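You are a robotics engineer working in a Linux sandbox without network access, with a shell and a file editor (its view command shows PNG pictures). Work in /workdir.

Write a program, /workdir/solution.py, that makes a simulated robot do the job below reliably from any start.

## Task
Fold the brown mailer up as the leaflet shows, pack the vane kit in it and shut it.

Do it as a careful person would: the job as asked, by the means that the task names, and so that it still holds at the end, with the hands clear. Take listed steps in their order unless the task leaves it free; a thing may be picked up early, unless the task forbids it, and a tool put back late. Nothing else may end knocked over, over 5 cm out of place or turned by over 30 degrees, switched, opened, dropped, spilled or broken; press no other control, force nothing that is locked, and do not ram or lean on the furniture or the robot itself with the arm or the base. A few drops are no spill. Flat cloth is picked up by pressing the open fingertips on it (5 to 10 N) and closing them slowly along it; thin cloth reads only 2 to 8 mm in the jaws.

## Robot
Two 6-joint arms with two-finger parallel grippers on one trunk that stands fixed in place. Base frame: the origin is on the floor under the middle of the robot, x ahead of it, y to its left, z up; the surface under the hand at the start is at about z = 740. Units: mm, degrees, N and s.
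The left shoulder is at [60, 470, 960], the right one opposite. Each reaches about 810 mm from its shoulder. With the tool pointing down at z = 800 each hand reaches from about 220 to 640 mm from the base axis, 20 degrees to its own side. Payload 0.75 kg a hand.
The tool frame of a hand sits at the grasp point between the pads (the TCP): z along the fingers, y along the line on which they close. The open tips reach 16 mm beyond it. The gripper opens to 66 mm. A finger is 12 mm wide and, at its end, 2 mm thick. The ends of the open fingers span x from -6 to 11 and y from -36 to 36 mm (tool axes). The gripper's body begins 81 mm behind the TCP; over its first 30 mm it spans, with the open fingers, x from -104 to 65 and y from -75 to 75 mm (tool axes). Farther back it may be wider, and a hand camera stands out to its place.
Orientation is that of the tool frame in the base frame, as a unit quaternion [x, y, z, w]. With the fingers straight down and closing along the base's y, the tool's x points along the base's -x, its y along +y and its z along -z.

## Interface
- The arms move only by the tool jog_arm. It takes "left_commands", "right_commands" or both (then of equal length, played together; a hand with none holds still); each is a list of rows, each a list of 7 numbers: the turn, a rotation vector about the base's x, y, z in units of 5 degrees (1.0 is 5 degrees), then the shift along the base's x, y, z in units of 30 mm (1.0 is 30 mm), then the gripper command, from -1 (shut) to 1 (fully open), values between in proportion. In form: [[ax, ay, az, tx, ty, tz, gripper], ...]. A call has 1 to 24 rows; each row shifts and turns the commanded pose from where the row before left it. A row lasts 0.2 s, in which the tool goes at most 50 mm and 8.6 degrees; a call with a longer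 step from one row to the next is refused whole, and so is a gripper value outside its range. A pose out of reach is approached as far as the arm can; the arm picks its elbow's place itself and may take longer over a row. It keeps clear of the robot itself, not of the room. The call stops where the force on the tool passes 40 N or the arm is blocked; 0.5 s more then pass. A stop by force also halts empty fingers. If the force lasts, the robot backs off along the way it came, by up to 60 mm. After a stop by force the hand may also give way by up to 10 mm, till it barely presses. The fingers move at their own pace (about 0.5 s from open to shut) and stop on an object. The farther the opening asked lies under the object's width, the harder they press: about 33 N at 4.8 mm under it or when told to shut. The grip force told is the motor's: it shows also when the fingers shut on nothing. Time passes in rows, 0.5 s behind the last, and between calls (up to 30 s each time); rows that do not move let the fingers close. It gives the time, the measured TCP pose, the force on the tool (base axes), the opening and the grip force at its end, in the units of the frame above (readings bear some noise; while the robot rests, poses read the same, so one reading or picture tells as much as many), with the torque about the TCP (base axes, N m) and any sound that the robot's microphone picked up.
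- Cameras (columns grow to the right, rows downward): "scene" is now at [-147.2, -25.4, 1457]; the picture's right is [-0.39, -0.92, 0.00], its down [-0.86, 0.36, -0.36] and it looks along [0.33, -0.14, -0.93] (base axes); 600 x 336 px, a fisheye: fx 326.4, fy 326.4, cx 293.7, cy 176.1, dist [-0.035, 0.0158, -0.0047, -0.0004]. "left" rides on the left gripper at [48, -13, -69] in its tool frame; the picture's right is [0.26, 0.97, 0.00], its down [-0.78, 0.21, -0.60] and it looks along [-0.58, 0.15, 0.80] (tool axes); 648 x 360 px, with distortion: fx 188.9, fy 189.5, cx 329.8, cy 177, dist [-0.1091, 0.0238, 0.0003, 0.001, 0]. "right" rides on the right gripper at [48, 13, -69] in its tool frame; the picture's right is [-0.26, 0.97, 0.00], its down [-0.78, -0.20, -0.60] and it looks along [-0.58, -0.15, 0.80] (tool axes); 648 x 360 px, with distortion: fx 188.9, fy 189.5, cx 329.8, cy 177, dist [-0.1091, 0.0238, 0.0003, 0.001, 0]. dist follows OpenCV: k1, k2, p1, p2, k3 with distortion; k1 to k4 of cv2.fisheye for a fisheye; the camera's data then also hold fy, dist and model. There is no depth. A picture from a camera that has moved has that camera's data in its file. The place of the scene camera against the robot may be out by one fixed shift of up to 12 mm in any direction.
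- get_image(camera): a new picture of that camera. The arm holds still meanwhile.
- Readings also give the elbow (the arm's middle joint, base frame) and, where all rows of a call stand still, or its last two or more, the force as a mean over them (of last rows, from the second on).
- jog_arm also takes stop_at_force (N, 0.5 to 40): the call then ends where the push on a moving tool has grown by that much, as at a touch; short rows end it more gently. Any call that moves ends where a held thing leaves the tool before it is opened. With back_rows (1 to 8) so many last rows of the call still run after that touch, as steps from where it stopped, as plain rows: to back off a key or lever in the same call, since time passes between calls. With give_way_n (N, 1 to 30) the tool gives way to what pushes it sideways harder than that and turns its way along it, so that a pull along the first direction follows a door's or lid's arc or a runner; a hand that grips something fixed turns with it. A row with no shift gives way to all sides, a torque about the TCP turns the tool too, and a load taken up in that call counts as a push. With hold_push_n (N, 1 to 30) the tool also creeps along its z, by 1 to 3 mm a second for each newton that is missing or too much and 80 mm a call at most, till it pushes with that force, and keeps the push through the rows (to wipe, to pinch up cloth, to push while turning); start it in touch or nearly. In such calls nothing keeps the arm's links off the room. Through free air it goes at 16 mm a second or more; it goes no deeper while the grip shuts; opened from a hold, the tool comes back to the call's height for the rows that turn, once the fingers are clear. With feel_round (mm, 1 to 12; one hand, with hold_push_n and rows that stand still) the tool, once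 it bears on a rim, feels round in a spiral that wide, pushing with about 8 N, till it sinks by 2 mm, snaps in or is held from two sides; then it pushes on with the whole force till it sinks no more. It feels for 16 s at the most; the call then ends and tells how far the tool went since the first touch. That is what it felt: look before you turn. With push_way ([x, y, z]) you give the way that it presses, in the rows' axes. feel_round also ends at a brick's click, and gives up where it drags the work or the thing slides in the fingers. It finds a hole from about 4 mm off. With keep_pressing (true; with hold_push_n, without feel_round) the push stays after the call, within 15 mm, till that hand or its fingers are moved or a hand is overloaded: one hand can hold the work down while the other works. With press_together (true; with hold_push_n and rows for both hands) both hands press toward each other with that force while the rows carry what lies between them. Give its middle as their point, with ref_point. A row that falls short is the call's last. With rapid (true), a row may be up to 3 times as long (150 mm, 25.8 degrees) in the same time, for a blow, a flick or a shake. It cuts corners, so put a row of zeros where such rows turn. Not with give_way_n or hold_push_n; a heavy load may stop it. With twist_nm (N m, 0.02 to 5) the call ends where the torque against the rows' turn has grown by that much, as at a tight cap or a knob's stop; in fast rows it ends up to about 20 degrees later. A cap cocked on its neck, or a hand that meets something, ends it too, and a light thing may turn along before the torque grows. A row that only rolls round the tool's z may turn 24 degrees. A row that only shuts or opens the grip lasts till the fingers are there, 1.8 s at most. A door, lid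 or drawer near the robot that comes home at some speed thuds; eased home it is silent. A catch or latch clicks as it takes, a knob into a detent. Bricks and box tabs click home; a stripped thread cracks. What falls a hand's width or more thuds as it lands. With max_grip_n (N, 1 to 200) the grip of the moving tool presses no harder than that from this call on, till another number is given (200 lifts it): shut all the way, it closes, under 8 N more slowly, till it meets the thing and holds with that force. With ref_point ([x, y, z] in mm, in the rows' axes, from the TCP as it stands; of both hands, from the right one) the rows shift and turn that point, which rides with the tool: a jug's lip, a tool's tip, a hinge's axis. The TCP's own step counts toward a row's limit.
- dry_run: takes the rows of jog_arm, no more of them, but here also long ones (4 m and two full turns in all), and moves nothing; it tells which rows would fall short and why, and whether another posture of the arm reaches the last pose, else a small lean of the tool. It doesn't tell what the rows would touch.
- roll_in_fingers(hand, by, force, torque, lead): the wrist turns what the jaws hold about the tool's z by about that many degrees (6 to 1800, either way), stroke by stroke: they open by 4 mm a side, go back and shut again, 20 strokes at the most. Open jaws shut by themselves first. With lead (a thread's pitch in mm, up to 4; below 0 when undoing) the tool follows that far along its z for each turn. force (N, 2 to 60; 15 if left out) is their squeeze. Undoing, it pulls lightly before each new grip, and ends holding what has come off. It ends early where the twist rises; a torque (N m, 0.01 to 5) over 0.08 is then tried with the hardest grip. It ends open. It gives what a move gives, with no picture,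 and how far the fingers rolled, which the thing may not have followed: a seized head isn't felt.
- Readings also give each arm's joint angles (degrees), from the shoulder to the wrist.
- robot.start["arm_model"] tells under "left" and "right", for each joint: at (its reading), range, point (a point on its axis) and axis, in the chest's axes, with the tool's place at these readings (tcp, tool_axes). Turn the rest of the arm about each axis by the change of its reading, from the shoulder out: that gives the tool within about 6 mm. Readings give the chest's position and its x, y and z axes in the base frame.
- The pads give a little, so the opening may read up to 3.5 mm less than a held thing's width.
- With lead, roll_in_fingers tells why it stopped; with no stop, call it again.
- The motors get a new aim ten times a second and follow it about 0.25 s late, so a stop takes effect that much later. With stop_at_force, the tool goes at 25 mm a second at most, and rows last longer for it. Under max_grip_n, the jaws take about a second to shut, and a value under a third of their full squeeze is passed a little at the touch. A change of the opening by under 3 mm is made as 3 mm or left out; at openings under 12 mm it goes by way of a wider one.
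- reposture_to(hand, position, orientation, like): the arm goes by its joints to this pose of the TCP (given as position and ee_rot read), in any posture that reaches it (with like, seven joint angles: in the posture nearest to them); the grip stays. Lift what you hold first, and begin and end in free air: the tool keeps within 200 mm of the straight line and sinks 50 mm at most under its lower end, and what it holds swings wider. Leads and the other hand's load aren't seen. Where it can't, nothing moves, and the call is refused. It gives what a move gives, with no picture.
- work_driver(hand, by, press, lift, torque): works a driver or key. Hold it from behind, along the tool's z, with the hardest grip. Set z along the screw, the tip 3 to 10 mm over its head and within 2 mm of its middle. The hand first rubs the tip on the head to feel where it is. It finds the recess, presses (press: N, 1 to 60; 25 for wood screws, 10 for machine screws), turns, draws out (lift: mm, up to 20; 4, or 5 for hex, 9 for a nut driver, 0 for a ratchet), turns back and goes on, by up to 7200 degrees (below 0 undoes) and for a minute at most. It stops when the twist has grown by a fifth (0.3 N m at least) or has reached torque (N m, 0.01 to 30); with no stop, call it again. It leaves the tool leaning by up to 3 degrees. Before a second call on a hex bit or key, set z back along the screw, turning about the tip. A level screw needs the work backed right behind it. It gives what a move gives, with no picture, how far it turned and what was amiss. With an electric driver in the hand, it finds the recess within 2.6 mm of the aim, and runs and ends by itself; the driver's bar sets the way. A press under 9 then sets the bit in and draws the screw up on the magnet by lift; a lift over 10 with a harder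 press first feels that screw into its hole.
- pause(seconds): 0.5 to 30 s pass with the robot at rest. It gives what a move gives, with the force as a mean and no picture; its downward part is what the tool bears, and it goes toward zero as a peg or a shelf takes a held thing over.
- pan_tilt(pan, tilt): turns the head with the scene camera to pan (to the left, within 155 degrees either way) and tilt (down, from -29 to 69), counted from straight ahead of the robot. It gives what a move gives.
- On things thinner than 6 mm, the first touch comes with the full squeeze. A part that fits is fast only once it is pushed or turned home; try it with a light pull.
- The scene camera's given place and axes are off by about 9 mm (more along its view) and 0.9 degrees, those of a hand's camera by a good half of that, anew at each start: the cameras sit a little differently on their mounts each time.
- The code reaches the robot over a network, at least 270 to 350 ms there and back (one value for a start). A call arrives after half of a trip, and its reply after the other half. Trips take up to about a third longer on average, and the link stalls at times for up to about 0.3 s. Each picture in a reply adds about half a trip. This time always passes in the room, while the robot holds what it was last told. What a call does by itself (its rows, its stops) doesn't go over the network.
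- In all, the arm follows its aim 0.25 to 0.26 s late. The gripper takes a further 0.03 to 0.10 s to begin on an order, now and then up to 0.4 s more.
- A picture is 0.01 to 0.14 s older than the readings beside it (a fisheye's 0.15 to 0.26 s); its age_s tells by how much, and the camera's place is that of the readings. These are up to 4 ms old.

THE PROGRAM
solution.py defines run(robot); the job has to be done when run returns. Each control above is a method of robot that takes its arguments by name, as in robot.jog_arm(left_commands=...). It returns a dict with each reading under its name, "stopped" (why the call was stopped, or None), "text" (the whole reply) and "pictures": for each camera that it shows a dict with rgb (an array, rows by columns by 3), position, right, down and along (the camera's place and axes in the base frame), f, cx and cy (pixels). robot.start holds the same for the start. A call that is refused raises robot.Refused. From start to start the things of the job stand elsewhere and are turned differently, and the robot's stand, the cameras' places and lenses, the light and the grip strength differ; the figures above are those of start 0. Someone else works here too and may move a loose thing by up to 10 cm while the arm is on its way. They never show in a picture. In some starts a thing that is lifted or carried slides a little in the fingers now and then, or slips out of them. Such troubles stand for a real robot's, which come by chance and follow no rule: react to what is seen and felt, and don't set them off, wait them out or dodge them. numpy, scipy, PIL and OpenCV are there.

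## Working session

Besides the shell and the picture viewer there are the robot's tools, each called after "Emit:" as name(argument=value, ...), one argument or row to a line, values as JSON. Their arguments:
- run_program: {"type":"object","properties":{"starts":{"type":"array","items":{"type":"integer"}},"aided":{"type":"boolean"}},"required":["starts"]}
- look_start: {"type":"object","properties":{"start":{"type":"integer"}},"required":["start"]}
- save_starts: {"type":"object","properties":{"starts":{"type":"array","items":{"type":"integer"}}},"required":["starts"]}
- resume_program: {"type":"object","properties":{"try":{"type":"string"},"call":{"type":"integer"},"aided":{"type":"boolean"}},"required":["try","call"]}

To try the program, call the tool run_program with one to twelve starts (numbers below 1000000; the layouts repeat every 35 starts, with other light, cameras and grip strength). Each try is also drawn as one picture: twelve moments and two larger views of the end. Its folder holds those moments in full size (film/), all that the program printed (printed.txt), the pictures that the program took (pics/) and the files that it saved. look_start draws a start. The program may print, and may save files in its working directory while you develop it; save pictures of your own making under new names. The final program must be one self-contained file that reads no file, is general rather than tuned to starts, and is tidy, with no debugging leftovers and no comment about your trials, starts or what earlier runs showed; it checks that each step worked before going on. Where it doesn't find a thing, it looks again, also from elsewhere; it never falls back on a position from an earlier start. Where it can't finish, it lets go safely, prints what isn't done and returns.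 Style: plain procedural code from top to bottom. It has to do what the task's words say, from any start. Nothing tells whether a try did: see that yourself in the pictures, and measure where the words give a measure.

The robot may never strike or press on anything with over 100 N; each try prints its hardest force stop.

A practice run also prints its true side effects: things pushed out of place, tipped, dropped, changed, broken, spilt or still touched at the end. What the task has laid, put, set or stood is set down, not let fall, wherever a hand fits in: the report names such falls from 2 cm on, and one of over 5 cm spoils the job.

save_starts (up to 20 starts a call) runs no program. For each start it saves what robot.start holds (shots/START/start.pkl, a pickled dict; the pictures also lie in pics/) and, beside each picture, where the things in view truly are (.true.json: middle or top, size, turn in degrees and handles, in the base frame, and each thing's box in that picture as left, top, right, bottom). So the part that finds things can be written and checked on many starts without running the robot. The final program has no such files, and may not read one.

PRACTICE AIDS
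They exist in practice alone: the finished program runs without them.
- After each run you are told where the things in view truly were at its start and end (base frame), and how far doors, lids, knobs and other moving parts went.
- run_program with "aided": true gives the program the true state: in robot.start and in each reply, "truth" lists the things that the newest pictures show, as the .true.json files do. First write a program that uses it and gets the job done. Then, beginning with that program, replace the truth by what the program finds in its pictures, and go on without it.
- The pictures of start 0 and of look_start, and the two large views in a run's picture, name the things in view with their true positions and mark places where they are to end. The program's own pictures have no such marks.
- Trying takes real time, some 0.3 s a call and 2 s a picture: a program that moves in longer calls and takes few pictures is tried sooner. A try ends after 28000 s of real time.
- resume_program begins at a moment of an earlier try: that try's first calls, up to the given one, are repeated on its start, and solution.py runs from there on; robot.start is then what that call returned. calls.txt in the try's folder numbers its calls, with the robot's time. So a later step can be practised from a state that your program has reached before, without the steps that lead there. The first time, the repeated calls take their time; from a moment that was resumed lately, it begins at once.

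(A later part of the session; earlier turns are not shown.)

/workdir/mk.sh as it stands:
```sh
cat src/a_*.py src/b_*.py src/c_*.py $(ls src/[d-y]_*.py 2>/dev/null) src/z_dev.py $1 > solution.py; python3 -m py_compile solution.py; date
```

```bash
cd /workdir && cat src/b_see.py
```

```text
# ---------------------------------------------------------------- what is known
# One vector holds every estimate, with one covariance: each arm's joint errors, the scene camera's error,
# the mailer's place and turn, its crease angles, and the passing error of the camera in use.

JOINTS = {'left': slice(0, 6), 'right': slice(6, 12)}
HEAD, PLACE, ANGLES, JITTER = slice(12, 18), slice(18, 21), slice(21, 37), slice(37, 43)
CAMERA_AXES = np.array([[0.2558, -0.7764, -0.576], [0.9667, 0.2058, 0.1519], [0.0006, -0.5957, 0.8032]])

S = {}


def start_state(robot):
    spread = np.r_[[0.7, 1.0, 1.0, 2.5, 2.5, 2.5] * 2, [6, 6, 9, 0.7, 0.7, 0.7], [20, 20, 5], [0.05] * 16, [1] * 6]
    S.update(x=np.zeros(43), P=np.diag(spread**2), kit=None, reply=robot.start, white={}, mount={}, aim={}, goal={}, lead={},
             push={}, grip={}, trail={}, sent={})
    for hand in HANDS:
        flip = np.diag([1, SIDE[hand], 1])
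        S['mount'][hand] = (flip @ [47.5, -13.0, -69.6], flip @ CAMERA_AXES @ np.diag([SIDE[hand], 1, 1]))
        S['grip'][hand] = 1.0
        S['trail'][hand] = np.array([[0.25, 1.8, 0.6, 0.35, 0.35, 0.4], [-0.25, -0.4, -0.3, -0.35, -0.35, -0.4]])
        reposture(robot, hand, joints(hand))


def reading(hand):
    reply = S['reply']
    return np.array(reply[hand + '_position'], float), Rotation.from_quat(reply[hand + '_ee_rot']).as_matrix()


def joints(hand):
    return inverse(hand, *reading(hand), np.delete(S['reply'][hand + '_joint angles'], 2) * SENSE[hand])


def mailer_pose(x=None):
    px, py, turn = (S['x'] if x is None else x)[PLACE]
    return np.array([px, py, TABLE]), rz(turn)


def angle(name):
    return S['x'][ANGLES][CREASES.index(name)]


def forget(index, spread):
    """Cuts estimates loose from the others and gives them a new spread."""
    for i, s in zip(index, np.broadcast_to(spread, len(index))):
        S['P'][i, :] = S['P'][:, i] = 0
        S['P'][i, i] = s * s


def expect(name, value, spread):
    i = ANGLES.start + CREASES.index(name)
    S['x'][i] = value
    forget([i], spread)


def may_have_moved(mm, degrees):
    S['P'][PLACE, PLACE] += np.diag([mm * mm, mm * mm, degrees * degrees])


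# ---------------------------------------------------------------- cameras

def project(pic, pts):
    """Pixels of points that are given in the camera's own axes."""
    z = np.maximum(pts[..., 2], 1.0)
    x, y = pts[..., 0] / z, pts[..., 1] / z
    k, r2 = pic['dist'], x * x + y * y
    if pic['model'] == 'fisheye':
        r = np.sqrt(r2) + 1e-9
        t = np.arctan(r)
        s = t * (1 + k[0] * t**2 + k[1] * t**4 + k[2] * t**6 + k[3] * t**8) / r
        u, v = x * s, y * s
    else:
        near = np.minimum(r2, 6.0)
        s = 1 + k[0] * near + k[1] * near**2
        u = x * s + 2 * k[2] * x * y + k[3] * (r2 + 2 * x * x)
        v = y * s + k[2] * (r2 + 2 * y * y) + 2 * k[3] * x * y
    return np.stack([pic['f'] * u + pic['cx'], pic['fy'] * v + pic['cy']], -1)


def take(robot, camera):
    pic = dict(robot.get_image(camera=camera)['pictures'][camera], name=camera)
    if camera in HANDS:
        pic['joints'] = joints(camera)
    rgb = cv2.GaussianBlur(pic['rgb'].astype(np.float32), (0, 0), 0.7)
    red, blue, light = rgb[..., 0], rgb[..., 2], rgb.max(2)
    plain = (light > 0.7 * np.percentile(light, 90)) & (np.abs(red - blue) < 0.25 * light)
    if camera not in S['white']:
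        S['white'][camera] = np.median(rgb[plain], 0)
    rgb = rgb / S['white'][camera]
    pic.update(light=rgb.max(2), brown=rgb[..., 0] - rgb[..., 2], blue=rgb[..., 2] - rgb[..., :2].max(2))
    return pic


def camera_pose(pic, x=None):
    x = S['x'] if x is None else x
    if pic['name'] == 'scene':
        R = np.column_stack([pic['right'], pic['down'], pic['along']]) @ rotmat(x[HEAD][3:])
        p = pic['position'] + R @ x[HEAD][:3]
    else:
        hand = pic['name']
        p, R = forward(hand, pic['joints'] + x[JOINTS[hand]])
        p, R = p + R @ S['mount'][hand][0], R @ S['mount'][hand][1]
    return p + x[JITTER][:3], rotmat(x[JITTER][3:]) @ R


def pixels(pic, points, x=None):
    p, R = camera_pose(pic, x)
    return project(pic, (points - p) @ R)


def sample(image, uv, outside=0.0):
    return map_coordinates(image, [uv[..., 1], uv[..., 0]], order=1, cval=outside)


def finger_edges():
    """Points on the outline of the open fingertips in the tool's axes, each with the way its edge runs."""
    points, runs = [], []
    for s in (-1, 1):
        a, b = np.array([-1.8, 33 * s, 16]), np.array([8.4, 33.15 * s, 16])
        from_a, from_b = np.array([-0.32, 0.08 * s, -1]), np.array([0.2, 0.43 * s, -1])
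        for t in np.arange(2, 26, 1.5):
            points += [a + from_a * t, b + from_b * t]
            runs += [-from_a * s, from_b * s]
        for t in np.arange(0.2, 0.81, 0.075):
            points.append(a + (b - a) * t)
            runs.append(unit(b - a) * s)
    return np.array(points), np.array(runs)


def find_mount(pic):
    """Finds where the camera sits on the hand from the open fingertips in its picture."""
    hand = pic['name']
    place, axes = S['mount'][hand]
    points, runs = finger_edges()

    def seen(shift):
        return project(pic, (points - place - shift[..., None, :]) @ axes)

    run = project(pic, (points + 0.1 * runs - place) @ axes) - seen(np.zeros(3))
    out = np.c_[run[:, 1], -run[:, 0]] / np.linalg.norm(run, axis=1)[:, None]
    dark = np.minimum(pic['light'], 0.6)
    best = np.zeros(3)
    for step, count, gap, blur in ((1.5, 10, 2.5, 1.5), (0.5, 4, 1.2, 0.7), (0.15, 4, 0.8, 0.4)):
        span = np.arange(-count, count + 1) * step
        shifts = best + np.stack(np.meshgrid(span, span, span), -1).reshape(-1, 3)
        uv, image = seen(shifts), cv2.GaussianBlur(dark if step > 0.2 else pic['light'], (0, 0), blur)
        score = (sample(image, uv + gap * out) - sample(image, uv - gap * out)).mean(1)
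        best = shifts[score.argmax()]
    uv = seen(best)
    contrast = sample(dark, uv + 2.5 * out) - sample(dark, uv - 2.5 * out)
    if np.mean(contrast > 0.1) < 0.75:
        return False
    S['mount'][hand] = (place + best, axes)
    return True


# ---------------------------------------------------------------- following the mailer in pictures

def folded(x, panel, flat):
    """Base-frame places of points of the flat blank."""
    frames = panel_frames(x[ANGLES]).values()
    R, t = np.array([f[0] for f in frames]), np.array([f[1] for f in frames])
    origin, axes = mailer_pose(x)
    return (np.einsum('nij,nj->ni', R[panel], flat) + t[panel]) @ axes.T + origin


def silhouette(pic, x):
    """The mailer's expected outline: the rim points on it, their pixels, the outward directions, and its mask."""
    faces = [np.c_[RIM_PLACE, np.full(len(RIM_PLACE), z)] for z in (0.0, CARD)]
    under, over = [pixels(pic, folded(x, RIM_PANEL, f), x) for f in faces]
    along = pixels(pic, folded(x, RIM_PANEL, faces[1] + np.c_[-RIM_OUT[:, 1], RIM_OUT[:, 0], 0 * RIM_PANEL]), x) - over
    stretch = np.linalg.norm(along, axis=1) + 1e-9
    out = np.c_[along[:, 1], -along[:, 0]] / stretch[:, None]
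    mask = np.zeros(pic['light'].shape, np.uint8)
    for k in range(len(PANELS)):
        rims = [np.round(np.clip(uv[RIM_PANEL == k], -3000, 3000) * 8).astype(np.int32) for uv in (under, over)]
        for rim in rims + [(rims[0] + rims[1]) // 2]:
            cv2.fillPoly(mask, [rim], 1, shift=3)
    mask = mask.astype(np.float32)
    found = []
    for way in (out, -out):
        upper = ((over - under) * way).sum(1) > 0
        uv = np.where(upper[:, None], over, under)
        free = sum(sample(mask, uv + d * way, 1.0) for d in (2.0, 3.5, 5.0)) < 0.3
        keep = np.flatnonzero(free & (sample(mask, uv - 2 * way) > 0.7) & RIM_PLAIN & (stretch > 0.12))
        found.append((RIM_PANEL[keep], np.where(upper[:, None], faces[1], faces[0])[keep], uv[keep], way[keep]))
    return [np.concatenate(part) for part in zip(*found)] + [mask]


def card_edges(pic, uv, out, reach):
    """How far along each outward direction the card gives way to the table, and whether such an edge was found."""
    steps = np.arange(-np.ceil(reach.max()) - 3, np.ceil(reach.max()) + 3.1, 0.5)
    line = uv[:, None] + steps[:, None] * out[:, None]
    brown, light = sample(pic['brown'], line), sample(pic['light'], line)
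    fall = brown[:, 4:-8] - brown[:, 8:-4]
    inside, outside = brown[:, :-12], brown[:, 12:]
    good = (inside > 0.22 * light[:, :-12]) & (inside > 0.09) & (outside < 0.17 * light[:, 12:]) & (light[:, 12:] > 0.45)
    steps = steps[6:-6]
    score = fall * good * (np.abs(steps) <= reach[:, None]) * (1 - 0.4 * (steps / reach[:, None])**2)
    rows, best = np.arange(len(uv))[:, None], score.argmax(1)[:, None]
    around = np.clip(best + np.arange(-3, 4), 0, len(steps) - 1)
    weight = np.maximum(fall[rows, around] - 0.4 * fall[rows, best], 0) + 1e-9
    return (weight * steps[around]).sum(1) / weight.sum(1), score.max(1) > 0.03


def track(pic, rounds=9):
    """Brings the estimates into line with the mailer's outline in a picture. Gives the share of it that fits."""
    S['x'][JITTER] = 0
    forget(range(JITTER.start, JITTER.stop), [0.8] * 3 + [0.2] * 3)
    prior, x = S['x'], S['x'].copy()
    known = np.linalg.inv(S['P'])
    P = S['P']
    active = np.r_[HEAD if pic['name'] == 'scene' else JOINTS[pic['name']], PLACE, ANGLES, JITTER]
    for i in range(rounds):
        panel, flat, uv, out, _ = silhouette(pic, x)
        if len(uv) < 10:
            return 0.0
        J = np.zeros((len(uv), len(x)))
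        for j in active:
            nudged = x.copy()
            nudged[j] += 0.02
            J[:, j] = ((pixels(pic, folded(nudged, panel, flat), nudged) - uv) * out).sum(1) / 0.02
        doubt = np.sqrt(np.einsum('ni,ij,nj->n', J, S['P'], J)) * 0.62**i
        miss, found = card_edges(pic, uv, out, np.clip(2.5 + 2.5 * doubt, 2.5, 40))
        step = np.zeros(len(x))
        for _ in range(4):
            weight = found / (1 + ((miss - J @ step) / (0.7 + doubt))**2) / (1.5 + doubt)**2
            P = np.linalg.inv(known + J.T @ (weight[:, None] * J))
            step = P @ (J.T @ (weight * miss) + known @ (prior - x))
        x = x + step
    visible = (sample(pic['light'], uv + 3 * out) > 0.45) & (sample(pic['light'], uv - 3 * out) > 0.3)
    fits = found & (np.abs(miss) < 1.5)
    share = (fits & visible).sum() / (visible.sum() + 10.0)
    if share > 0.4:
        S.update(x=x, P=P)
    return share


def from_above(pic, height, xs, ys):
    """Pixels of a level grid, for looking at the picture as a map."""
    X, Y = np.meshgrid(xs, ys, indexing='ij')
    return pixels(pic, np.stack([X, Y, np.full_like(X, height)], -1))


def find_mailer(pic):
    """Searches the whole table for the mailer's shape as it is folded now. Gives the share of it that is seen."""
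    cell = 5.0
    xs, ys = np.arange(-200, 1000, cell), np.arange(-700, 800, cell)
    uv = from_above(pic, TABLE, xs, ys)
    brown, light = sample(pic['brown'], uv), sample(pic['light'], uv)
    vote = (np.where(brown > 0.22 * light, 1, -1) * (light > 0.4)).astype(np.float32)
    eye, x = camera_pose(pic)[0], S['x'].copy()
    best = (-1.0,)
    for turn in np.arange(-180, 180, 3.0):
        x[PLACE.stop - 1] = turn
        rim = folded(x, RIM_PANEL, np.c_[RIM_PLACE, np.zeros(len(RIM_PLACE))]) - eye
        cast = (eye + rim * (TABLE - eye[2]) / rim[:, 2:])[:, :2] - x[PLACE][:2]
        shape = np.zeros((121, 121), np.uint8)
        for k in range(len(PANELS)):
            cv2.fillPoly(shape, [np.round((cast[RIM_PANEL == k, ::-1] / cell + 60) * 8).astype(np.int32)], 1, shift=3)
        template = 2.0 * shape - cv2.dilate(shape, np.ones((7, 7)))
        score = cv2.matchTemplate(vote, template.astype(np.float32), cv2.TM_CCORR) / np.abs(template).sum()
        i, j = np.unravel_index(score.argmax(), score.shape)
        best = max(best, (score[i, j], xs[i + 60], ys[j + 60], turn))
    if best[0] > 0.35:
        S['x'][PLACE] = best[1:]
        forget(range(PLACE.start, PLACE.stop), [15, 15, 3])
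    return best[0]


KIT = np.array([86.0, 48.0, 26.0])


def find_kit(pic, floor=TABLE):
    """Place and turn of the blue box with the white label, or None."""
    blue = ((pic['blue'] > 0.1) & (pic['blue'] > 0.2 * pic['light'])).astype(np.uint8)
    count, labels = cv2.connectedComponents(cv2.dilate(blue, np.ones((5, 5))))
    xs, ys = np.arange(50, 750, 8.0), np.arange(-550, 550, 8.0)
    grid = from_above(pic, floor + KIT[2] / 2, xs, ys)
    corners = np.array([[x, y, z] for x in (-0.5, 0.5) for y in (-0.5, 0.5) for z in (0, 1)]) * KIT
    ways = np.array([rz(a)[:2, 0] for a in range(0, 360, 12)]).T
    best = (0.04, None)
    for k in range(1, count):
        blob = np.argwhere((labels == k) & (blue > 0))[:, ::-1]
        if len(blob) < 50:
            continue
        inside = cv2.fillConvexPoly(np.zeros_like(blue), cv2.convexHull(blob.astype(np.int32)), 1)
        gap = np.linalg.norm(grid - blob.mean(0), axis=2)
        if not 0.15 < blue[inside > 0].mean() < 0.85 or gap.min() > 12:
            continue
        i, j = np.unravel_index(gap.argmin(), gap.shape)
        extent = (blob @ ways).max(0)

        def miss(kit):
            short = (pixels(pic, corners @ rz(kit[2]).T + [kit[0], kit[1], floor]) @ ways).max(0) - extent
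            return short - 0.75 * short.mean()

        for turn in (0, 60, 120):
            fit = least_squares(miss, [xs[i], ys[j], turn], loss='soft_l1')
            error = np.sqrt(np.mean(fit.fun**2) / inside.sum())
            if error < best[0]:
                best = (error, fit.x)
    return best[1]
```

```bash
cd /workdir && cat src/c_move.py src/d_prep.py
```

```text
# ---------------------------------------------------------------- moving
# A pose tells where the middle between the fingertips truly is, in the base frame, with the tool's axes, the grip
# and the force to push with. Each joint is sent ahead of its goal by its friction, in the way that it turns.

STIFFNESS = np.array([2.3, 3.0, 4.5, 1.0, 1.8, 0.7])
UP = np.array([0.0, 0.0, 1.0])
OPENING = 66.0

Pose = namedtuple('Pose', 'place axes grip push', defaults=(None, np.zeros(3)))


class Trouble(Exception):
    pass


def axes(heading, tilt=0.0, roll=0.0, lean=0.0):
    """Tool axes: the fingers point tilt degrees off straight down toward heading, and lean degrees to the left of it.
    With no roll they close across the heading and the camera looks along it."""
    return rz(heading) @ rx(lean) @ ry(-tilt) @ rz(roll) @ np.diag([-1.0, 1, -1])


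def pose_of(hand, q):
    p, R = forward(hand, q + S['x'][JOINTS[hand]])
    return Pose(p + R @ TIP, R)


def tip_pose(hand):
    return pose_of(hand, joints(hand))


def goal_pose(hand):
    return pose_of(hand, S['goal'][hand])._replace(grip=S['grip'][hand], push=S['push'][hand])


def joints_for(hand, pose, near=None):
    return inverse(hand, pose.place - pose.axes @ TIP, pose.axes, near) - S['x'][JOINTS[hand]]


def between(a, b, t):
    return Pose(a.place + (b.place - a.place) * t, rotmat(rotvec(b.axes @ a.axes.T) * t) @ a.axes)


def shifted(pose, by):
    return pose._replace(place=pose.place + by)


def bend_for(hand, q, force):
    """How far each joint has to be sent past its place for the fingertips to push with this force."""
    if not np.any(force):
        return np.zeros(6)
    levers = np.array([pose_of(hand, q + 0.01 * e).place - pose_of(hand, q).place for e in np.eye(6)])
    return levers / np.radians(0.01) / 1000 @ force / STIFFNESS


def go(robot, left=None, right=None, step=25.0, rest=0, **options):
    """Takes one hand or both through their poses, in step with each other, by at most step mm a row."""
    paths = {h: [goal_pose(h)] + list(p) for h, p in zip(HANDS, (left, right)) if p}
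    length = max(len(p) for p in paths.values())
    commands = {h: [] for h in paths}
    for i in range(1, length):
        legs = {h: (p[min(i, len(p)) - 1], p[min(i, len(p) - 1)]) for h, p in paths.items()}
        count = max(max(np.linalg.norm(b.place - a.place) / step, np.linalg.norm(b.push - a.push) / 5,
                        np.linalg.norm(rotvec(b.axes @ a.axes.T)) / min(7.5, 0.7 * step)) for a, b in legs.values())
        count = max(1, int(np.ceil(count - 0.05)))
        shares = np.arange(1, count + 1) / count
        if i == length - 1 and step > 12:
            shares = np.r_[shares[:-1], 1 - 0.3 / count, 1]
        grips = dict(S['grip'])
        for t in shares:
            moves = {}
            for h, (a, b) in legs.items():
                q = joints_for(h, between(a, b, t), S['goal'][h])
                S['lead'][h] = np.clip(S['lead'][h] + (q - S['goal'][h]) / 0.12, -1, 1)
                S['goal'][h], S['push'][h] = q, a.push + (b.push - a.push) * t
                if b.grip is not None:
                    S['grip'][h] = grips[h] + (b.grip - grips[h]) * t
                S['sent'][h] = q - (S['trail'][h] * turning(h)).sum(0) + bend_for(h, q, S['push'][h])
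                aim = forward(h, S['sent'][h])
                moves[h] = np.r_[rotvec(aim[1] @ S['aim'][h][1].T) / 5, (aim[0] - S['aim'][h][0]) / 30]
                S['aim'][h] = aim
            parts = max(int(max(np.linalg.norm(m[:3]) / 1.7, np.linalg.norm(m[3:]) / 1.65)) + 1 for m in moves.values())
            for h in paths:
                commands[h] += [[*(moves[h] / parts).tolist(), float(S['grip'][h])]] * parts
    for h in paths:
        commands[h] += [[0.0] * 6 + [float(S['grip'][h])]] * rest
    total = len(next(iter(commands.values())))
    size = int(np.ceil(total / np.ceil(total / 24)))
    for i in range(0, total, size):
        S['reply'] = robot.jog_arm(**{h + '_commands': c[i:i + size] for h, c in commands.items()}, **options)
        fault = S['reply']['stopped'] or next((line for line in S['reply']['text'].splitlines() if 'out of reach' in line), None)
        if fault:
            for h in paths:
                rest_where_it_is(h)
            raise Trouble(str(fault))
    for h in paths:
        if step > 12 and not np.any(S['push'][h]):
            learn_friction(h, 0.4)


def rest_where_it_is(hand):
    S['aim'][hand] = reading(hand)
    S['goal'][hand] = S['sent'][hand] = joints(hand)
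    S['lead'][hand], S['push'][hand] = np.zeros(6), np.zeros(3)


def turning(hand):
    """For each joint, how far it has last turned backward and forward, as shares of one."""
    return (1 + np.outer([-1, 1], S['lead'][hand])) / 2


def learn_friction(hand, gain):
    """After a move through free air, what each joint trails its command by tells its friction and sag."""
    news = np.clip(joints(hand) - S['sent'][hand] - S['trail'][hand], -1.2, 1.2)
    S['trail'][hand] = S['trail'][hand] + gain * news * (turning(hand) > 0.95)


def move(robot, hand, poses, **options):
    go(robot, **{hand: poses}, **options)


def settle(robot, hand, within=2.2, tries=2):
    """Works off what a hand in free air is away from its goal by."""
    goal = goal_pose(hand)
    for _ in range(tries):
        if np.linalg.norm(tip_pose(hand).place - goal.place) < within:
            return
        learn_friction(hand, 1.0)
        S['goal'][hand] = joints(hand)
        move(robot, hand, [goal], step=5)


def posture_for(hand, poses):
    """Joint angles at the first pose, with the wrist bent the way that leaves its joints room through all of them."""
    choices = []
    for flip in (1, -1):
        q = joints_for(hand, poses[0])
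        way = [np.r_[q[:3], wrap(q[3:] * [1, flip, 1] + np.array([90, 0, 90]) * (1 - flip))]]
        for a, b in zip(poses, poses[1:]):
            for t in (0.25, 0.5, 0.75, 1):
                way.append(joints_for(hand, between(a, b, t), way[-1]))
        room = ([175, 115, 175] - np.abs(np.array(way)[:, 3:] - [0, 10, 0])).min()
        choices.append((min(room, 25), way[0][4] * S['goal'][hand][4] > 0, flip, way[0]))
    return max(choices)[-1]


def reposture(robot, hand, q):
    p, R = forward(hand, q)
    try:
        S['reply'] = robot.reposture_to(hand=hand, position=p.tolist(), orientation=Rotation.from_matrix(R).as_quat().tolist(),
                                        like=np.insert(q * SENSE[hand], 2, 0).tolist())
    except robot.Refused as refusal:
        raise Trouble(str(refusal))
    rest_where_it_is(hand)
    if S['reply']['stopped']:
        raise Trouble(S['reply']['stopped'])
    S['aim'][hand], S['goal'][hand], S['sent'][hand] = (p, R), q, q


def swing(hand, pose, end):
    """A way to a pose along which the joints turn evenly, so that none of them meets its end."""
    start, first = S['goal'][hand], goal_pose(hand)
    count = int(max(np.abs(end - start).max() / 7.0, np.linalg.norm(pose.place - first.place) / 35)) + 1
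    way = [pose_of(hand, start + (end - start) * t)._replace(place=first.place + (pose.place - first.place) * t)
           for t in np.arange(1, count) / count]
    return [p._replace(grip=pose.grip) for p in way] + [pose]


def travel(robot, then=(), **poses):
    """Takes hands through free air to these poses, ready for the ones that follow."""
    ways = {}
    for hand, pose in poses.items():
        end = posture_for(hand, [pose, *then])
        if end[4] * S['goal'][hand][4] < 0:
            reposture(robot, hand, end)
        ways[hand] = swing(hand, pose, end)
    go(robot, **ways, step=40)


def backed(pose, by):
    """The pose drawn back along its fingers."""
    return shifted(pose, -by * pose.axes[:, 2])


def at(x, y, z, heading=0.0, tilt=0.0, roll=0.0, lean=0.0, grip=None, push=(0, 0, 0), finger=(0, 0, 0)):
    """A pose in the mailer's axes. With finger, the point meant lies that far along the jaws toward the given side."""
    origin, turn = mailer_pose()
    R = axes(heading, tilt, roll, lean)
    offset = R[:, 1] * np.sign(R[:, 1] @ finger) * np.linalg.norm(finger)
    return Pose(origin + turn @ ([x, y, z] - offset), turn @ R, grip, turn @ push)


# ---------------------------------------------------------------- looking, pressing, sliding

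WORK_PLACE = np.array([320.0, 0.0, -90.0])
KIT_PLACE = np.array([470.0, -330.0])


def home(hand):
    return Pose(np.array([330.0, 310.0 * SIDE[hand], TABLE + 230]), axes(-30 * SIDE[hand]), 1.0)


def go_home(robot, *hands):
    """Lifts the hands straight up out of the work, then takes them aside."""
    hands = hands or HANDS
    rise = {h: goal_pose(h)._replace(push=np.zeros(3)) for h in hands}
    go(robot, **{h: [p, shifted(p, UP * np.clip(TABLE + 130 - p.place[2], 0, 110))] for h, p in rise.items()}, step=30)
    travel(robot, **{h: home(h) for h in hands})


def survey(robot):
    """Finds the mailer with the head's camera, wherever it has got to."""
    for pan, tilt in ((0, 50), (20, 55), (-20, 55), (0, 50)):
        if S.get('head') != (pan, tilt):
            S['reply'], S['head'] = robot.pan_tilt(pan=pan, tilt=tilt), (pan, tilt)
        pic = take(robot, 'scene')
        may_have_moved(8, 3)
        if track(pic) > 0.65 or (find_mailer(pic) > 0.35 and track(pic) > 0.55):
            return pic
    raise Trouble('the mailer is not to be seen')


def calibrate(robot):
    """Looks at the mailer from several postures, which tells each arm's errors."""
    for x, y, z, heading, tilt, roll in ((370, 170, 190, 50, 0, 0), (280, 150, 120, 60, 10, -50), (400, 160, 100, 90, 30, 80)):
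        travel(robot, **{h: Pose(np.array([x, y * s, TABLE + z]), axes(-heading * s, tilt, roll * s), 1.0) for h, s in SIDE.items()})
        for hand in HANDS:
            pic = take(robot, hand)
            if hand not in S.setdefault('mounted', set()) and find_mount(pic):
                S['mounted'].add(hand)
            track(pic)


def press(robot, force, **poses):
    """Lowers hands from just above these poses until they bear on what is there with this force."""
    go(robot, **{h: [shifted(p, 10 * UP)] for h, p in poses.items()})
    free = {h: S['reply'][h + '_ft_force'][2] for h in poses}
    go(robot, **{h: [p, p._replace(push=-0.4 * force * UP)] for h, p in poses.items()}, step=5)
    for _ in range(3):
        short = {h: force - S['reply'][h + '_ft_force'][2] for h in poses}
        if max(np.abs(list(short.values()))) < 4:
            return
        go(robot, **{h: [p._replace(push=S['push'][h] - 0.7 * short[h] * UP)] for h, p in poses.items()}, step=5)


def fingertip(hand, place):
    """Shut fingers on a place, leaning toward their shoulder as far as the reach needs."""
    way = place - shoulder(hand)
    tilt = np.clip((np.hypot(*way[:2]) - 480) / 4.5, 5, 45)
    return Pose(place, axes(np.degrees(np.arctan2(way[1], way[0])), tilt), -1.0)


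def slide(robot, **ways):
    """Presses fingertips on the first places of their ways and draws what lies under them along."""
    ways = {h: [fingertip(h, p) for p in way] for h, way in ways.items()}
    press(robot, 15, **{h: way[0] for h, way in ways.items()})
    go(robot, **{h: [p._replace(push=S['push'][h] + 4 * unit(p.place - before.place)) for before, p in zip(way, way[1:])]
                 for h, way in ways.items()}, step=12)
    ends = {h: way[-1]._replace(place=tip_pose(h).place) for h, way in ways.items()}
    go(robot, **{h: [p, shifted(p, 30 * UP)] for h, p in ends.items()}, step=12)


def look_for_kit(robot):
    """Finds the kit on the table, with the head's camera or else with a hand's."""
    views = [None, ('right', 330, -150), ('right', 480, -200), ('right', 300, -330), ('left', 380, 130)]
    for view in views:
        if view:
            hand, x, y = view
            travel(robot, **{hand: Pose(np.array([x, y, TABLE + 240.0]), axes(-60 * SIDE[hand]), 1.0)})
        kit = find_kit(take(robot, view[0] if view else 'scene'))
        if kit is not None:
            return kit
    raise Trouble('the vane kit is not to be seen')


def clear_table(robot):
    """Slides the kit aside, out of the way of the blank and the hands."""
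    for _ in range(5):
        kit = look_for_kit(robot)
        if np.linalg.norm(kit[:2] - KIT_PLACE) < 40:
            return
        above = fingertip('right', np.r_[kit[:2], TABLE + 90])
        travel(robot, right=above._replace(grip=1.0))
        near = find_kit(take(robot, 'right'))
        if near is not None and np.linalg.norm(near[:2] - kit[:2]) < 45:
            move(robot, 'right', [fingertip('right', np.r_[near[:2], TABLE + 60])])
            way = np.linspace(near[:2], KIT_PLACE, 6)
            slide(robot, right=[np.r_[p, TABLE + KIT[2] + 2] for p in way])
        go_home(robot, 'right')
    raise Trouble('the vane kit could not be moved aside')


def stroke(start, end):
    """The ways of one or two fingertips that take the blank from one place and turn to another, or None."""
    spots = [(s * x, y) for s in (-1, 1) for x, y in ((172, 0), (115, 0), (55, -78), (45, 155), (55, 78), (0, 0))]
    ways = [np.array([np.r_[p[:2], TABLE + CARD + 1] + rz(p[2]) @ [*spot, 0] for p in np.linspace(start, end, 7)])
            for spot in spots]
    far = {h: [np.hypot(*(w - shoulder(h))[:, :2].T).max() if w[:, 0].min() > 255 else 1e3 for w in ways] for h in HANDS}
    if abs(end[2] - start[2]) < 0.1:
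        hand = min(HANDS, key=lambda h: far[h][-1])
        return {hand: ways[-1 if far[hand][-1] < 560 else np.argmin(far[hand])]}
    pairs = [((a - b)[:, 1].min(), i, j) for i, a in enumerate(ways) for j, b in enumerate(ways)
             if far['left'][i] < 600 and far['right'][j] < 600]
    apart, i, j = max(pairs, default=(0, 0, 0))
    return {'left': ways[i], 'right': ways[j]} if apart > 150 else None


def square_up(robot):
    """Slides and turns the blank to where both hands reach all its panels."""
    for _ in range(10):
        survey(robot)
        start = S['x'][PLACE].copy()
        off = np.r_[WORK_PLACE[:2] - start[:2], wrap(WORK_PLACE[2] - start[2])]
        say(robot, f'off {off}')
        if np.hypot(*off[:2]) < 10 and abs(off[2]) < 4:
            return
        turn = np.clip(off[2], -50, 50) if abs(off[2]) > 2.5 and np.hypot(*off[:2]) < 130 else 0
        end = start + [*off[:2], turn]
        ways = stroke(start, end) or stroke(start, start + [*off[:2], 0])
        travel(robot, **{h: fingertip(h, way[0] + 60 * UP) for h, way in ways.items()})
        slide(robot, **ways)
        S['x'][PLACE] = end if len(ways) == 2 else start + [*off[:2], 0]
        may_have_moved(10, 4)
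        go_home(robot, *ways)
    raise Trouble('the blank could not be brought square')
```

```bash
cd /workdir && cat src/e_fold.py src/z_dev.py e10.py fake.py
```

```text
# ---------------------------------------------------------------- folding

CREASE_TORQUE = 1.5
SPRING_BACK = 22.0


def hold(robot, hand, x, y, force=18, **stance):
    """Holds the mailer down with shut fingers."""
    pose = at(x, y, CARD + 1.5, grip=-1.0, **stance)
    travel(robot, then=[pose], **{hand: shifted(pose, 90 * UP)})
    press(robot, force, **{hand: pose})


def let_go(robot, hand, rise=60):
    pose = goal_pose(hand)._replace(push=np.zeros(3))
    move(robot, hand, [pose, shifted(pose, 15 * UP), shifted(pose, rise * UP)], step=12)


def about(crease, inward, opening, **stance):
    """Gives poses for the outer one of two fingers behind a panel, by the panel's turn and the distance from its crease.
    The finger may push along the panel, toward the crease, and across it."""
    inward = np.array([*inward, 0.0])

    def pose(turn, radius, along=0.0, across=0.0, aside=(0, 0, 0), **changes):
        c, s = np.cos(np.radians(turn)), np.sin(np.radians(turn))
        out, on = s * UP - c * inward, c * UP + s * inward
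        return at(*(crease + radius * out + aside), grip=opening / 33 - 1, push=across * on - along * out,
                  finger=-opening / 2 * inward, **{**stance, **changes})

    return pose


def lift_edge(robot, hand, finger, length, along, across, upto, aside=(0, 0, 0)):
    """Raises a panel that lies flat on the table: a finger pushes on its edge and takes it up by friction.
    The finger may come down aside of its place, where there is more room."""
    start = finger(0, length + 6, aside=aside)
    travel(robot, then=[start, finger(upto, length)], **{hand: shifted(backed(start, 50), 25 * UP)})
    may_have_moved(3, 1)
    track(take(robot, hand))
    start = finger(0, length + 6, aside=aside)
    move(robot, hand, [shifted(start, 10 * UP)])
    settle(robot, hand)
    say(robot, 'ready', hand=hand)
    move(robot, hand, [start, start._replace(push=-3 * UP)], step=4)
    lag = (tip_pose(hand).place - start.place) * UP
    holder = goal_pose(OTHER[hand])
    way = [finger(0, length + 6, 0, -1, aside), finger(0, length, 2, -1, aside), finger(0, length, 2, -1), finger(0, length, along, -1)]
    braced = holder._replace(push=holder.push - 0.5 * way[-1].push * [1, 1, 0])
    go(robot, step=3, **{hand: [shifted(p, lag) for p in way], OTHER[hand]: [holder] * 3 + [braced]})
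    say(robot, 'pushed', hand=hand)
    inward = unit(finger(0, length, along).push)
    lag = lag + inward * np.clip((tip_pose(hand).place - way[-1].place) @ inward, -5, 5)
    move(robot, hand, [shifted(way[-1], lag)], step=3)
    for t in np.arange(10, upto + 1, 10):
        move(robot, hand, [shifted(finger(u, length, along, across * min(1, u / 20)), lag) for u in (t - 5, t)], step=length / 10)
        say(robot, f'{t}', S['watch'], hand=hand)
    free = shifted(finger(upto, length + 3), lag)
    go(robot, step=8, **{hand: [free, shifted(free, 15 * UP)], OTHER[hand]: [holder]})
    say(robot, 'lifted', S['watch'], hand=hand)


def bend_wall(robot, name, degrees):
    """Takes the front or back wall by its right ear and turns it about its crease, with the base against the table."""
    side = 1 if name == 'back' else -1

    def grasp(turn, grip, push=0.0):
        origin, frame = mailer_pose()
        wall = rx(side * (turn - 90))
        return Pose(origin + frame @ ([95, side * 52.5, CARD / 2] + wall @ [0, 0, 15]), frame @ wall @ axes(180, 43), grip, -push * UP)

    first = np.clip(angle(name), 72, 90)
    travel(robot, then=[grasp(first, 0), grasp(degrees, 0)], right=shifted(backed(grasp(first, 0.4), 70), 40 * UP))
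    may_have_moved(2, 1)
    print(track(take(robot, 'right')))
    move(robot, 'right', [backed(grasp(first, 0.4), 60), grasp(first, 0.4)], step=15)
    say(robot, 'round', S['watch'], hand='right')
    move(robot, 'right', [grasp(first, -1.0)], rest=3)
    say(robot, 'shut', S['watch'], hand='right')
    move(robot, 'right', [grasp(t, -1.0, 5) for t in np.linspace(first, degrees, 6)], step=6)
    say(robot, f'bent {degrees}', S['watch'], hand='right')
    last = degrees - SPRING_BACK - 4
    move(robot, 'right', [grasp(last, -1.0, 5), grasp(last, -1.0), grasp(last, -0.3)], step=8, rest=2)
    move(robot, 'right', [backed(grasp(last, -0.3), 70)], step=15)
    say(robot, 'left', S['watch'], hand='right')
    expect(name, last, 6)

import pickle, copy, glob
class Log:
    def __init__(s,robot):
        s.r=robot; s.start=robot.start; s.Refused=robot.Refused; s.log=[('start',{},s.strip(robot.start))]; s.tag=''; s.n=0; s.truth={}; s.note(robot.start)
    def note(s,r):
        if 'truth' in r: s.truth=s.truth|{t['name'].replace('brown mailer ','').replace('wall top','top').replace(' wall','').replace('lid wing','wing').replace(' flap',''):t for t in r['truth']}
    def strip(s,r):
        d={k:v for k,v in r.items() if k!='pictures'}
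        d['pictures']={c:{k:(v if k!='rgb' else cv2.imencode('.png',v[:,:,::-1])[1]) for k,v in p.items()} for c,p in r.get('pictures',{}).items()}
        return d
    def __getattr__(s,n):
        def f(**k):
            st=copy.deepcopy({a:b for a,b in S.items() if a!='reply'})
            if s.log: s.log[-1][2]['after']=st
            r=getattr(s.r,n)(**k); d=s.strip(r); d['tag']=s.tag; s.n+=1; d['n']=s.n; d['S']=st; s.log.append((n,k,d)); s.note(r); return r
        return f
    def save(s):
        s.log[-1][2]['after']=copy.deepcopy({a:b for a,b in S.items() if a!='reply'})
        pickle.dump(s.log,open('log.pkl','wb'))
np.set_printoptions(precision=1,suppress=True,linewidth=170)
def resume(robot,run,call):
    L=pickle.load(open(sorted(glob.glob(f'/workdir/runs/{run:03d}_*' if isinstance(run,int) else '/workdir/runs/'+run))[-1]+'/log.pkl','rb'))
    i=[j for j,e in enumerate(L) if e[2].get('n')==call][0]
    S.update(L[i][2]['after']); S.update({k:v for k,v in L[i][2]['S'].items() if k in ('aim','goal','lead','grip','push','sent')}); S['reply']=[e[2] for e in L[:i+1] if 'left_position' in e[2]][-1]
    robot.log=[e for e in L[:i+1]]; robot.n=call
    for e in robot.log: e[2]['pictures']={}
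def local(hand):
    o,R=mailer_pose(); return R.T@(tip_pose(hand)[0]-o)
def say(robot,msg='',names=(),hand=None):
    T=robot.truth; m=T.get('brown mailer')
    s=f'[{robot.n}] {msg} '+' '.join(f"{n}={T[n]['now']:.0f}" for n in names if n in T)
    if m: s+=" M%.0f,%.0f,%.0f,%.0f"%(*m['centre'][:2],m['yaw'],m['tilt'])
    if hand: s+=f" tip{local(hand)} lag{mailer_pose()[1].T@(tip_pose(hand)[0]-goal_pose(hand)[0])} F{S['reply'][hand+'_ft_force']}"
    print(s)
def run(robot):
    robot=Log(robot)
    try: main(robot)
    except Trouble as e: print('TROUBLE',e)
    finally: robot.save()
def cheat(robot):
    for n in CREASES:
        if n in robot.truth: expect(n,robot.truth[n]['now'],1.0)
def main(robot):
    resume(robot,"026_start9",59); W=S['watch']=['back','lid','right back ear']
    hold(robot,'left',92,-15,heading=0,tilt=40,roll=90); say(robot,'hold',hand='left')
    f=about((86,52.5,3),(0,-1),40,heading=180,tilt=38,lean=8)
    lift_edge(robot,'right',f,50.6,11,5,50,aside=(12,0,0)); expect('back',27,5)
    move(robot,'right',[backed(goal_pose('right'),80)])
    let_go(robot,'left'); hold(robot,'left',15,-12,heading=0,tilt=42); say(robot,'hold2',W,hand='left')
    take(robot,'scene'); cheat(robot); W=S['watch']=['back','lid','right wing']
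    f=about((98,52.5,0),(0,-1),66,heading=180,tilt=53)
    a=angle('back')-13
    travel(robot,then=[f(a,120),f(90,120)],right=f(a+15,120,aside=(60,0,0)))
    move(robot,'right',[f(a,120,aside=(45,0,0)),f(a,120,aside=(12,0,0))],step=15); say(robot,'under',W,'right')
    for t in (a+15,50,70,88):
        move(robot,'right',[f(t,120,0,2)],step=12); say(robot,f'{t}',W,'right')
    move(robot,'right',[f(45,120),f(40,120,aside=(70,0,0))],step=20); say(robot,'off',W,'right'); expect('back',53,8)
    h=goal_pose('left'); o,M=mailer_pose(); d=np.array([378-o[0],0,0]); S['x'][PLACE]+=d
    go(robot,left=[shifted(h,d)._replace(push=h.push+[4,0,0]),shifted(h,d)],right=[home('right')],step=12); say(robot,'dragged',W,'left')
    may_have_moved(6,2); take(robot,'scene'); cheat(robot)
    W=S['watch']=['front']
    f=about((42,-52.5,3),(0,1),66,heading=180,tilt=42,lean=-7)
    lift_edge(robot,'right',f,53,11,5,80); expect('front',58,8)
    move(robot,'right',[backed(goal_pose('right'),60)])
    let_go(robot,'left'); go_home(robot)
    take(robot,'scene'); cheat(robot); survey(robot); say(robot,f"{S['x'][PLACE]} {angle('front'):.1f} {angle('back'):.1f} {angle('lid'):.1f}",['front','back','lid'])
    if min(angle('front'),angle('back'))<40: return
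    for n in ('front','back'):
        S['watch']=[n,f'right {n} ear']
        bend_wall(robot,n,112); go_home(robot,'right')
        take(robot,'scene'); cheat(robot); survey(robot); say(robot,f"{S['x'][PLACE]} {angle('front'):.1f} {angle('back'):.1f} {angle('lid'):.1f}",['front','back','lid'])
"""python3 fake.py eN.py [x0]: plays main() on a perfect robot, and lists the tightest spots between say() marks."""
import sys,glob
from clear import *
import clear
G=clear.__dict__
for f in sorted(glob.glob('/workdir/src/[d-y]_*.py')): exec(open(f).read(),G)
exec(open(sys.argv[1]).read(),G)
worst={}
def note(k,v,what=''):
    if v<worst.get(k,(1e9,))[0]: worst[k]=(v,what)
def inspect(moving):
    C={h:cloud(goal_pose(h),S['grip'][h]) for h in HANDS}
    M=mailer_cloud(dict(zip(CREASES,S['x'][ANGLES])),4.)
    M={n:v for n,v in M.items() if v[:,2].max()>746}
    g=gaps({k:v[::2] for k,v in C['left'].items()},C['right'],40) if np.linalg.norm(goal_pose('left').place-goal_pose('right').place)<350 else []
    if g: note('hands',g[0][0],g[0][1]+'/'+g[0][2])
    for h in moving:
        q=S['goal'][h]; p,_=forward(h,q)
        note(h[0]+'.joint',min(175-abs(q[3]),175-abs(q[5]),126-q[4],q[4]+105,3*(70-q[1]),2*(q[2]-2)),str(q.round().astype(int)))
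        note(h[0]+'.sing',abs(q[4])*1.5)
        for k,v in C[h].items():
            note(h[0]+'.chest',chest(v)+15,k)
            if k not in('tip','finger'): note(h[0]+'.table',v[:,2].min()-742+5,k)
        g=gaps({k:v[::2] for k,v in C[h].items() if k not in('tip','finger')},M,20)
        if g: note(h[0]+'.box',g[0][0]+5,g[0][1]+'/'+g[0][2])
def go(robot,left=None,right=None,step=25.,rest=0,**o):
    paths={h:[goal_pose(h)]+list(p) for h,p in zip(HANDS,(left,right)) if p}
    for i in range(1,max(len(p) for p in paths.values())):
        legs={h:(p[min(i,len(p))-1],p[min(i,len(p)-1)]) for h,p in paths.items()}
        n=1+int(max(max(np.linalg.norm(b.place-a.place)/20,np.linalg.norm(rotvec(b.axes@a.axes.T))/8) for a,b in legs.values()))
        for t in np.arange(1,n+1)/n:
            for h,(a,b) in legs.items():
                want=between(a,b,t); S['goal'][h]=joints_for(h,want,S['goal'][h]); S['push'][h]=b.push
                if np.linalg.norm(goal_pose(h).place-want.place)>1: note(h[0]+'.reach',-1)
                if b.grip is not None: S['grip'][h]=b.grip if a.grip is None else a.grip+(b.grip-a.grip)*t
            inspect(paths)
    S['reply']=dict(S['reply'])
    for h in paths: S['reply'][h+'_ft_force']=-S['push'][h]*1.8; S['reply'][h+'_gripper_width']=33*(1+S['grip'][h])
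def reposture(robot,hand,q):
    a=S['goal'][hand].copy(); print('   reposture',hand,q.round())
    for t in np.linspace(0,1,12): S['goal'][hand]=a+(q-a)*t; inspect([hand])
    worst.pop(hand[0]+'.sing',None)
def say(robot,msg='',names=(),hand=None):
    s=' '.join(f'{k}={v:.0f}{w and ":"+w}' for k,(v,w) in worst.items() if v<(35 if k=='hands' else 20))
    if s: print(f'{msg[:20]:20s}',s)
    worst.clear()
def resume(robot,run,call,**ang):
    for h in HANDS: S['goal'][h]=joints_for(h,home(h))
    S['x'][PLACE]=[float(sys.argv[2]) if len(sys.argv)>2 else 320,0,-90]
    for k,v in G.get('FAKE',{}).items():
        for c in CREASES:
            if c==k or c.endswith(' '+k) and k not in('front','back'): expect(c,v,1)
nop=lambda *a,**k: 1.0
class R:
    truth={}; n=0
    def __getattr__(s,n): return lambda **k: S['reply']
G.update(go=go,reposture=reposture,say=say,resume=resume,take=nop,track=nop,survey=nop,cheat=nop,settle=nop,measure=nop,joints=lambda h:S['goal'][h],print=lambda *a:0)
G['main'](R()); say(None,'end')
```

```bash
cd /workdir && cat clear.py && cat e11.py && cat d2.py | head -40
```

```text
for f in ('a_kin','b_see','c_move'): exec(open(f'/workdir/src/{f}.py').read())
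from scipy.spatial import cKDTree
import pickle
np.set_printoptions(precision=0,suppress=True,linewidth=170)
def boot():
    class R: start=pickle.load(open('/workdir/shots/9/start.pkl','rb'))
    globals()['reposture']=lambda r,h,q: rest_where_it_is(h)
    start_state(R); S['x'][PLACE]=[320,0,-90]
def loft(a,b,step=4.):
    # a,b: (x0,x1,y0,y1,z)
    a,b=np.array(a,float),np.array(b,float); P=[]
    n=int(abs(a[4]-b[4])/step)+2
    for i,t in enumerate(np.linspace(0,1,n)):
        x0,x1,y0,y1,z=a+(b-a)*t
        X,Y=np.meshgrid(np.linspace(x0,x1,int(abs(x1-x0)/step)+2),np.linspace(y0,y1,int(abs(y1-y0)/step)+2))
        m=np.ones(X.shape,bool)
        if 0<i<n-1: m[1:-1,1:-1]=False
        P.append(np.c_[X[m],Y[m],np.full(m.sum(),z)])
    return np.concatenate(P)
def box(x0,x1,y0,y1,z0,z1,step=6): return loft((x0,x1,y0,y1,z0),(x0,x1,y0,y1,z1),step)
BODY={'rail':box(-35,35,-75,75,-81,-115),'motor':box(-30,30,-35,35,-115,-215),'cam':box(35,66,-28,28,-66,-105),'d405':box(-104,-35,-23,23,-95,-150)}
_c={}
def parts(w):
    w=round(w)
    if w not in _c:
        h=w/2; f=np.r_[loft((-1.8,8.4,h,h+2,16),(-23,21,h+4,h+28,-48),3),loft((-23,21,h+4,h+28,-48),(-30,30,h,h+30,-81))]
        f=np.r_[f,f*[1,-1,1]]
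        _c[w]=dict(tip=f[f[:,2]>-5],finger=f[f[:,2]<=-5],**BODY)
    return _c[w]
def cloud(pose,grip):
    w=33*(1+grip); return {k:(v-TIP)@pose.axes.T+pose.place for k,v in parts(w).items()}
def mailer_cloud(ang,step=3.):
    a=np.zeros(16)
    for k,v in ang.items():
        for i,c in enumerate(CREASES):
            if c==k or c.endswith(' '+k) and k not in('front','back'): a[i]=v
    fr=panel_frames(a); o,M=mailer_pose(); out={}
    for n,(_,_,_,ol) in PANELS.items():
        if n not in _c:
            ol=np.array(ol,np.float32); lo,hi=ol.min(0),ol.max(0)
            G=np.stack(np.meshgrid(np.linspace(lo[0],hi[0],int((hi[0]-lo[0])/step)+2),np.linspace(lo[1],hi[1],int((hi[1]-lo[1])/step)+2)),-1).reshape(-1,2)
            _c[n]=np.array([[*g,1.35] for g in G if cv2.pointPolygonTest(ol,(float(g[0]),float(g[1])),True)>-0.5])
        R,t=fr[n]; out[n]=(_c[n]@R.T+t)@M.T+o
    return out
def gaps(A,B,lim=10):
    r=[]
    for n,b in B.items():
        T=cKDTree(b)
        for k,a in A.items():
            d=T.query(a,distance_upper_bound=lim)[0].min()
            if d<lim: r.append((round(d),k,n))
    return sorted(r)
def chest(v): return (v[:,0]-np.clip(195-(v[:,2]-850)*0.3,165,195)).min()
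def okq(hand,pose):
    q=joints_for(hand,pose); p,_=forward(hand,q)
    return not(np.linalg.norm(p+pose.axes@TIP-pose.place)>1 or q[1]>64 or q[2]<20 or abs(q[3])>160 or abs(q[5])>160 or q[4]<12 or q[4]>120)
def search(hand,cands,grip,angs,others=(),top=6,skip=()):
    T=cKDTree(np.concatenate([v for a in angs for n,v in mailer_cloud(a).items() if n not in skip and v[:,2].max()>748]+[v for o in others for v in cloud(*o).values()]))
    r=[]
    for c in cands:
        pose=at(*c)
        if not okq(hand,pose): continue
        C=cloud(pose,grip); v=np.concatenate([x[::3] for k,x in C.items() if k!='tip'])
        r.append((round(min(T.query(np.r_[v,C['tip'][::3]],distance_upper_bound=30)[0].min(),chest(v)-5,v[:,2].min()-735,30)),c))
    r.sort(key=lambda t:-t[0])
    for d,c in r[:top]: print(d,c,joints_for(hand,at(*c)))
def check(tag,hand,pose,grip,angs=(),other=None,lim=8):
    q=joints_for(hand,pose); C=cloud(pose,grip); s=''
    p,_=forward(hand,q)
    if np.linalg.norm(p+pose.axes@TIP-pose.place)>1 or q[1]>68 or q[2]<8 or abs(q[3])>165 or abs(q[5])>165 or q[4]<12 or q[4]>120: s+=' JOINTS!'
    for k,v in C.items():
        if k!='tip' and v[:,2].min()<745: s+=f' {k}-table {v[:,2].min()-740:.0f}'
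        if chest(v)<8: s+=f' {k}-chest{chest(v):.0f}'
    for a in ([angs] if isinstance(angs,dict) else angs):
        s+=' '+' '.join(f'{k}/{n}:{d}' for d,k,n in gaps({k:v for k,v in C.items() if k!='tip'},mailer_cloud(a),lim)[:4])
    if other: s+=' | '+' '.join(f'{k}/{n}:{d}' for d,k,n in gaps(C,cloud(*other),20)[:3])
    print(tag,q,s)
def draw(items,ang,out=None):
    o,M=mailer_pose(); views=[]
    for ax in ((0,1,2,1),(0,2,1,-1),(1,2,0,1)):
        im=np.full((400,500,3),255,np.uint8); P=[];Cc=[]
        for v in mailer_cloud(ang).values(): P.append(v);Cc+=[(190,140,80)]*len(v)
        for i,(pose,grip) in enumerate(items):
            for k,v in cloud(pose,grip).items(): P.append(v);Cc+=[[(40,40,40),(40,40,160)][i%2] if k not in('cam','d405') else (0,150,0)]*len(v)
        P=(np.concatenate(P)-o)@M
        for j in np.argsort(P[:,ax[2]]*ax[3]):
            u,v=int(250+P[j,ax[0]]),int((250 if ax[1]==1 else 350)-P[j,ax[1]])
            if 0<=u<499 and 0<=v<399: im[v:v+2,u:u+2]=Cc[j]
        views.append(im)
    return np.hstack(views)
boot()
def main(robot):
    resume(robot,"015_start9",59); W=S['watch']=['back','lid']
    hold(robot,'left',20,-20,heading=0,tilt=25); hand='right'; length=143.5
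    for N,down,tilt,lean in ((8,1,40,6),(12,1,40,6),(12,-1,40,8),(10,1,25,8),(6,1,30,8)):
        finger=about((90,52.5,3),(0,-1),66,heading=160.5,tilt=tilt,lean=lean)
        travel(robot, then=[finger(0, length), finger(90, length)], **{hand: shifted(finger(0, length + 6), 50 * UP)})
        may_have_moved(3, 1); track(take(robot, hand))
        move(robot, hand, [shifted(finger(0, length + 7), 10 * UP)]); settle(robot, hand)
        move(robot,hand,[finger(0, length + 7), finger(0, length + 7, 0, -3)],step=4); say(robot,f'--{N} {down} {tilt} land',hand=hand)
        dz=(tip_pose(hand).place-goal_pose(hand).place)[2]
        g=lambda *a: shifted(finger(*a),dz*UP)
        move(robot,hand,[g(0, length + 7, 0, -down),g(0, length+1, 0, -down),g(0, length, N, -down)],step=3); say(robot,'push',hand=hand)
        if N==12 and down==1: take(robot,hand)
        move(robot,hand,[g(2,length,N,1),g(8,length,N,1.5)],step=4); say(robot,'lift',W,hand=hand)
        move(robot,hand,[g(8,length+12)],step=6)
from clear import *
import itertools as I
S['x'][PLACE]=[370,0,-90]
def grip_pose(name,x,r,a,tilt,side=1):
    s=-1 if name=='front' else 1
    o,M=mailer_pose(); T=rx(s*(a-90))
    return Pose(o+M@([x*side,s*52.5,1.35]+T@[0,0,r]),M@T@axes(90+90*side,tilt))
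for name,oth in (('front',{'back':62}),('front',{'back':90}),('back',{'front':90})):
  for x,r,tilt in ((92,14,30),(96,14,36),(90,14,42)):
    for a,g in ((65,0),(90,-.9),(120,-.9)):
        check(f'{name} {x} {r} {tilt} {a}','right',grip_pose(name,x,r,a,tilt),g,dict(oth,**{name:a}))
st=dict(heading=180,tilt=40,lean=-6)
L=[(at(28,y,z,finger=(0,-33,0),**st),1) for y,z in ((-112,3),(-83,44),(-53,40))]
A=[{'back':58,'front':a} for a in (0,55,90)]
for (p,g),a in zip(L,A): check('lift','right',p,g,a)
print('hold for front lift')
search('left',I.product((10,0,-10),(-20,-10,0,20),(4,),(0,15,-15),(25,35,45),(90,-90,0),(0,)),-1,A[1:],L,top=8)
```

View /workdir/start0/pics/000_scene.png

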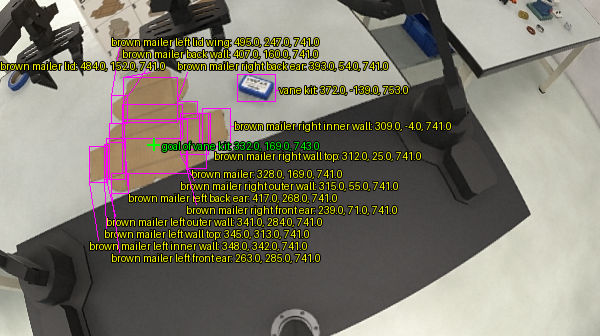

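```bash
cd /workdir && sed -i 's/^worst={}$/globals().update({k:v for k,v in G.items() if k not in globals()})\nworst={}/' fake.py && time python3 fake.py e10.py
```

```text
pushed               hands=31:rail/rail
10                   hands=29:rail/rail
20                   hands=29:rail/rail
30                   hands=30:rail/rail
40                   hands=25:rail/finger
50                   hands=21:rail/finger
lifted               hands=17:rail/finger
hold2                hands=26:rail/finger
   reposture right [ 50.  21. 125. -81. -22.  45.]
pushed               hands=31:tip/tip
10                   hands=31:tip/tip
20                   hands=32:tip/tip
30                   hands=32:finger/tip
40                   hands=34:finger/tip
   reposture right [ 31.  -6. 111.   0.  75.   1.]
[378.   0. -90.] 58. l.box=15:rail/front
   reposture right [ 43.   9. 138. -67. -22.  19.]
   reposture right [ 31.  -6. 111.   0.  75.   1.]
   reposture right [  22.   37.   87. -127.  -64.   92.]
round                r.box=18:rail/right wing
shut                 r.box=18:rail/right wing
bent 112             r.box=18:rail/right wing
left                 r.box=18:rail/right wing
   reposture right [ 31.  -6. 111.   0.  75.   1.]
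real	0m2.396s
user	0m2.533s
sys	0m0.068s
```

```bash
cd /workdir && sh mk.sh e10.py
```

```text
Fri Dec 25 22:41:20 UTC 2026
```

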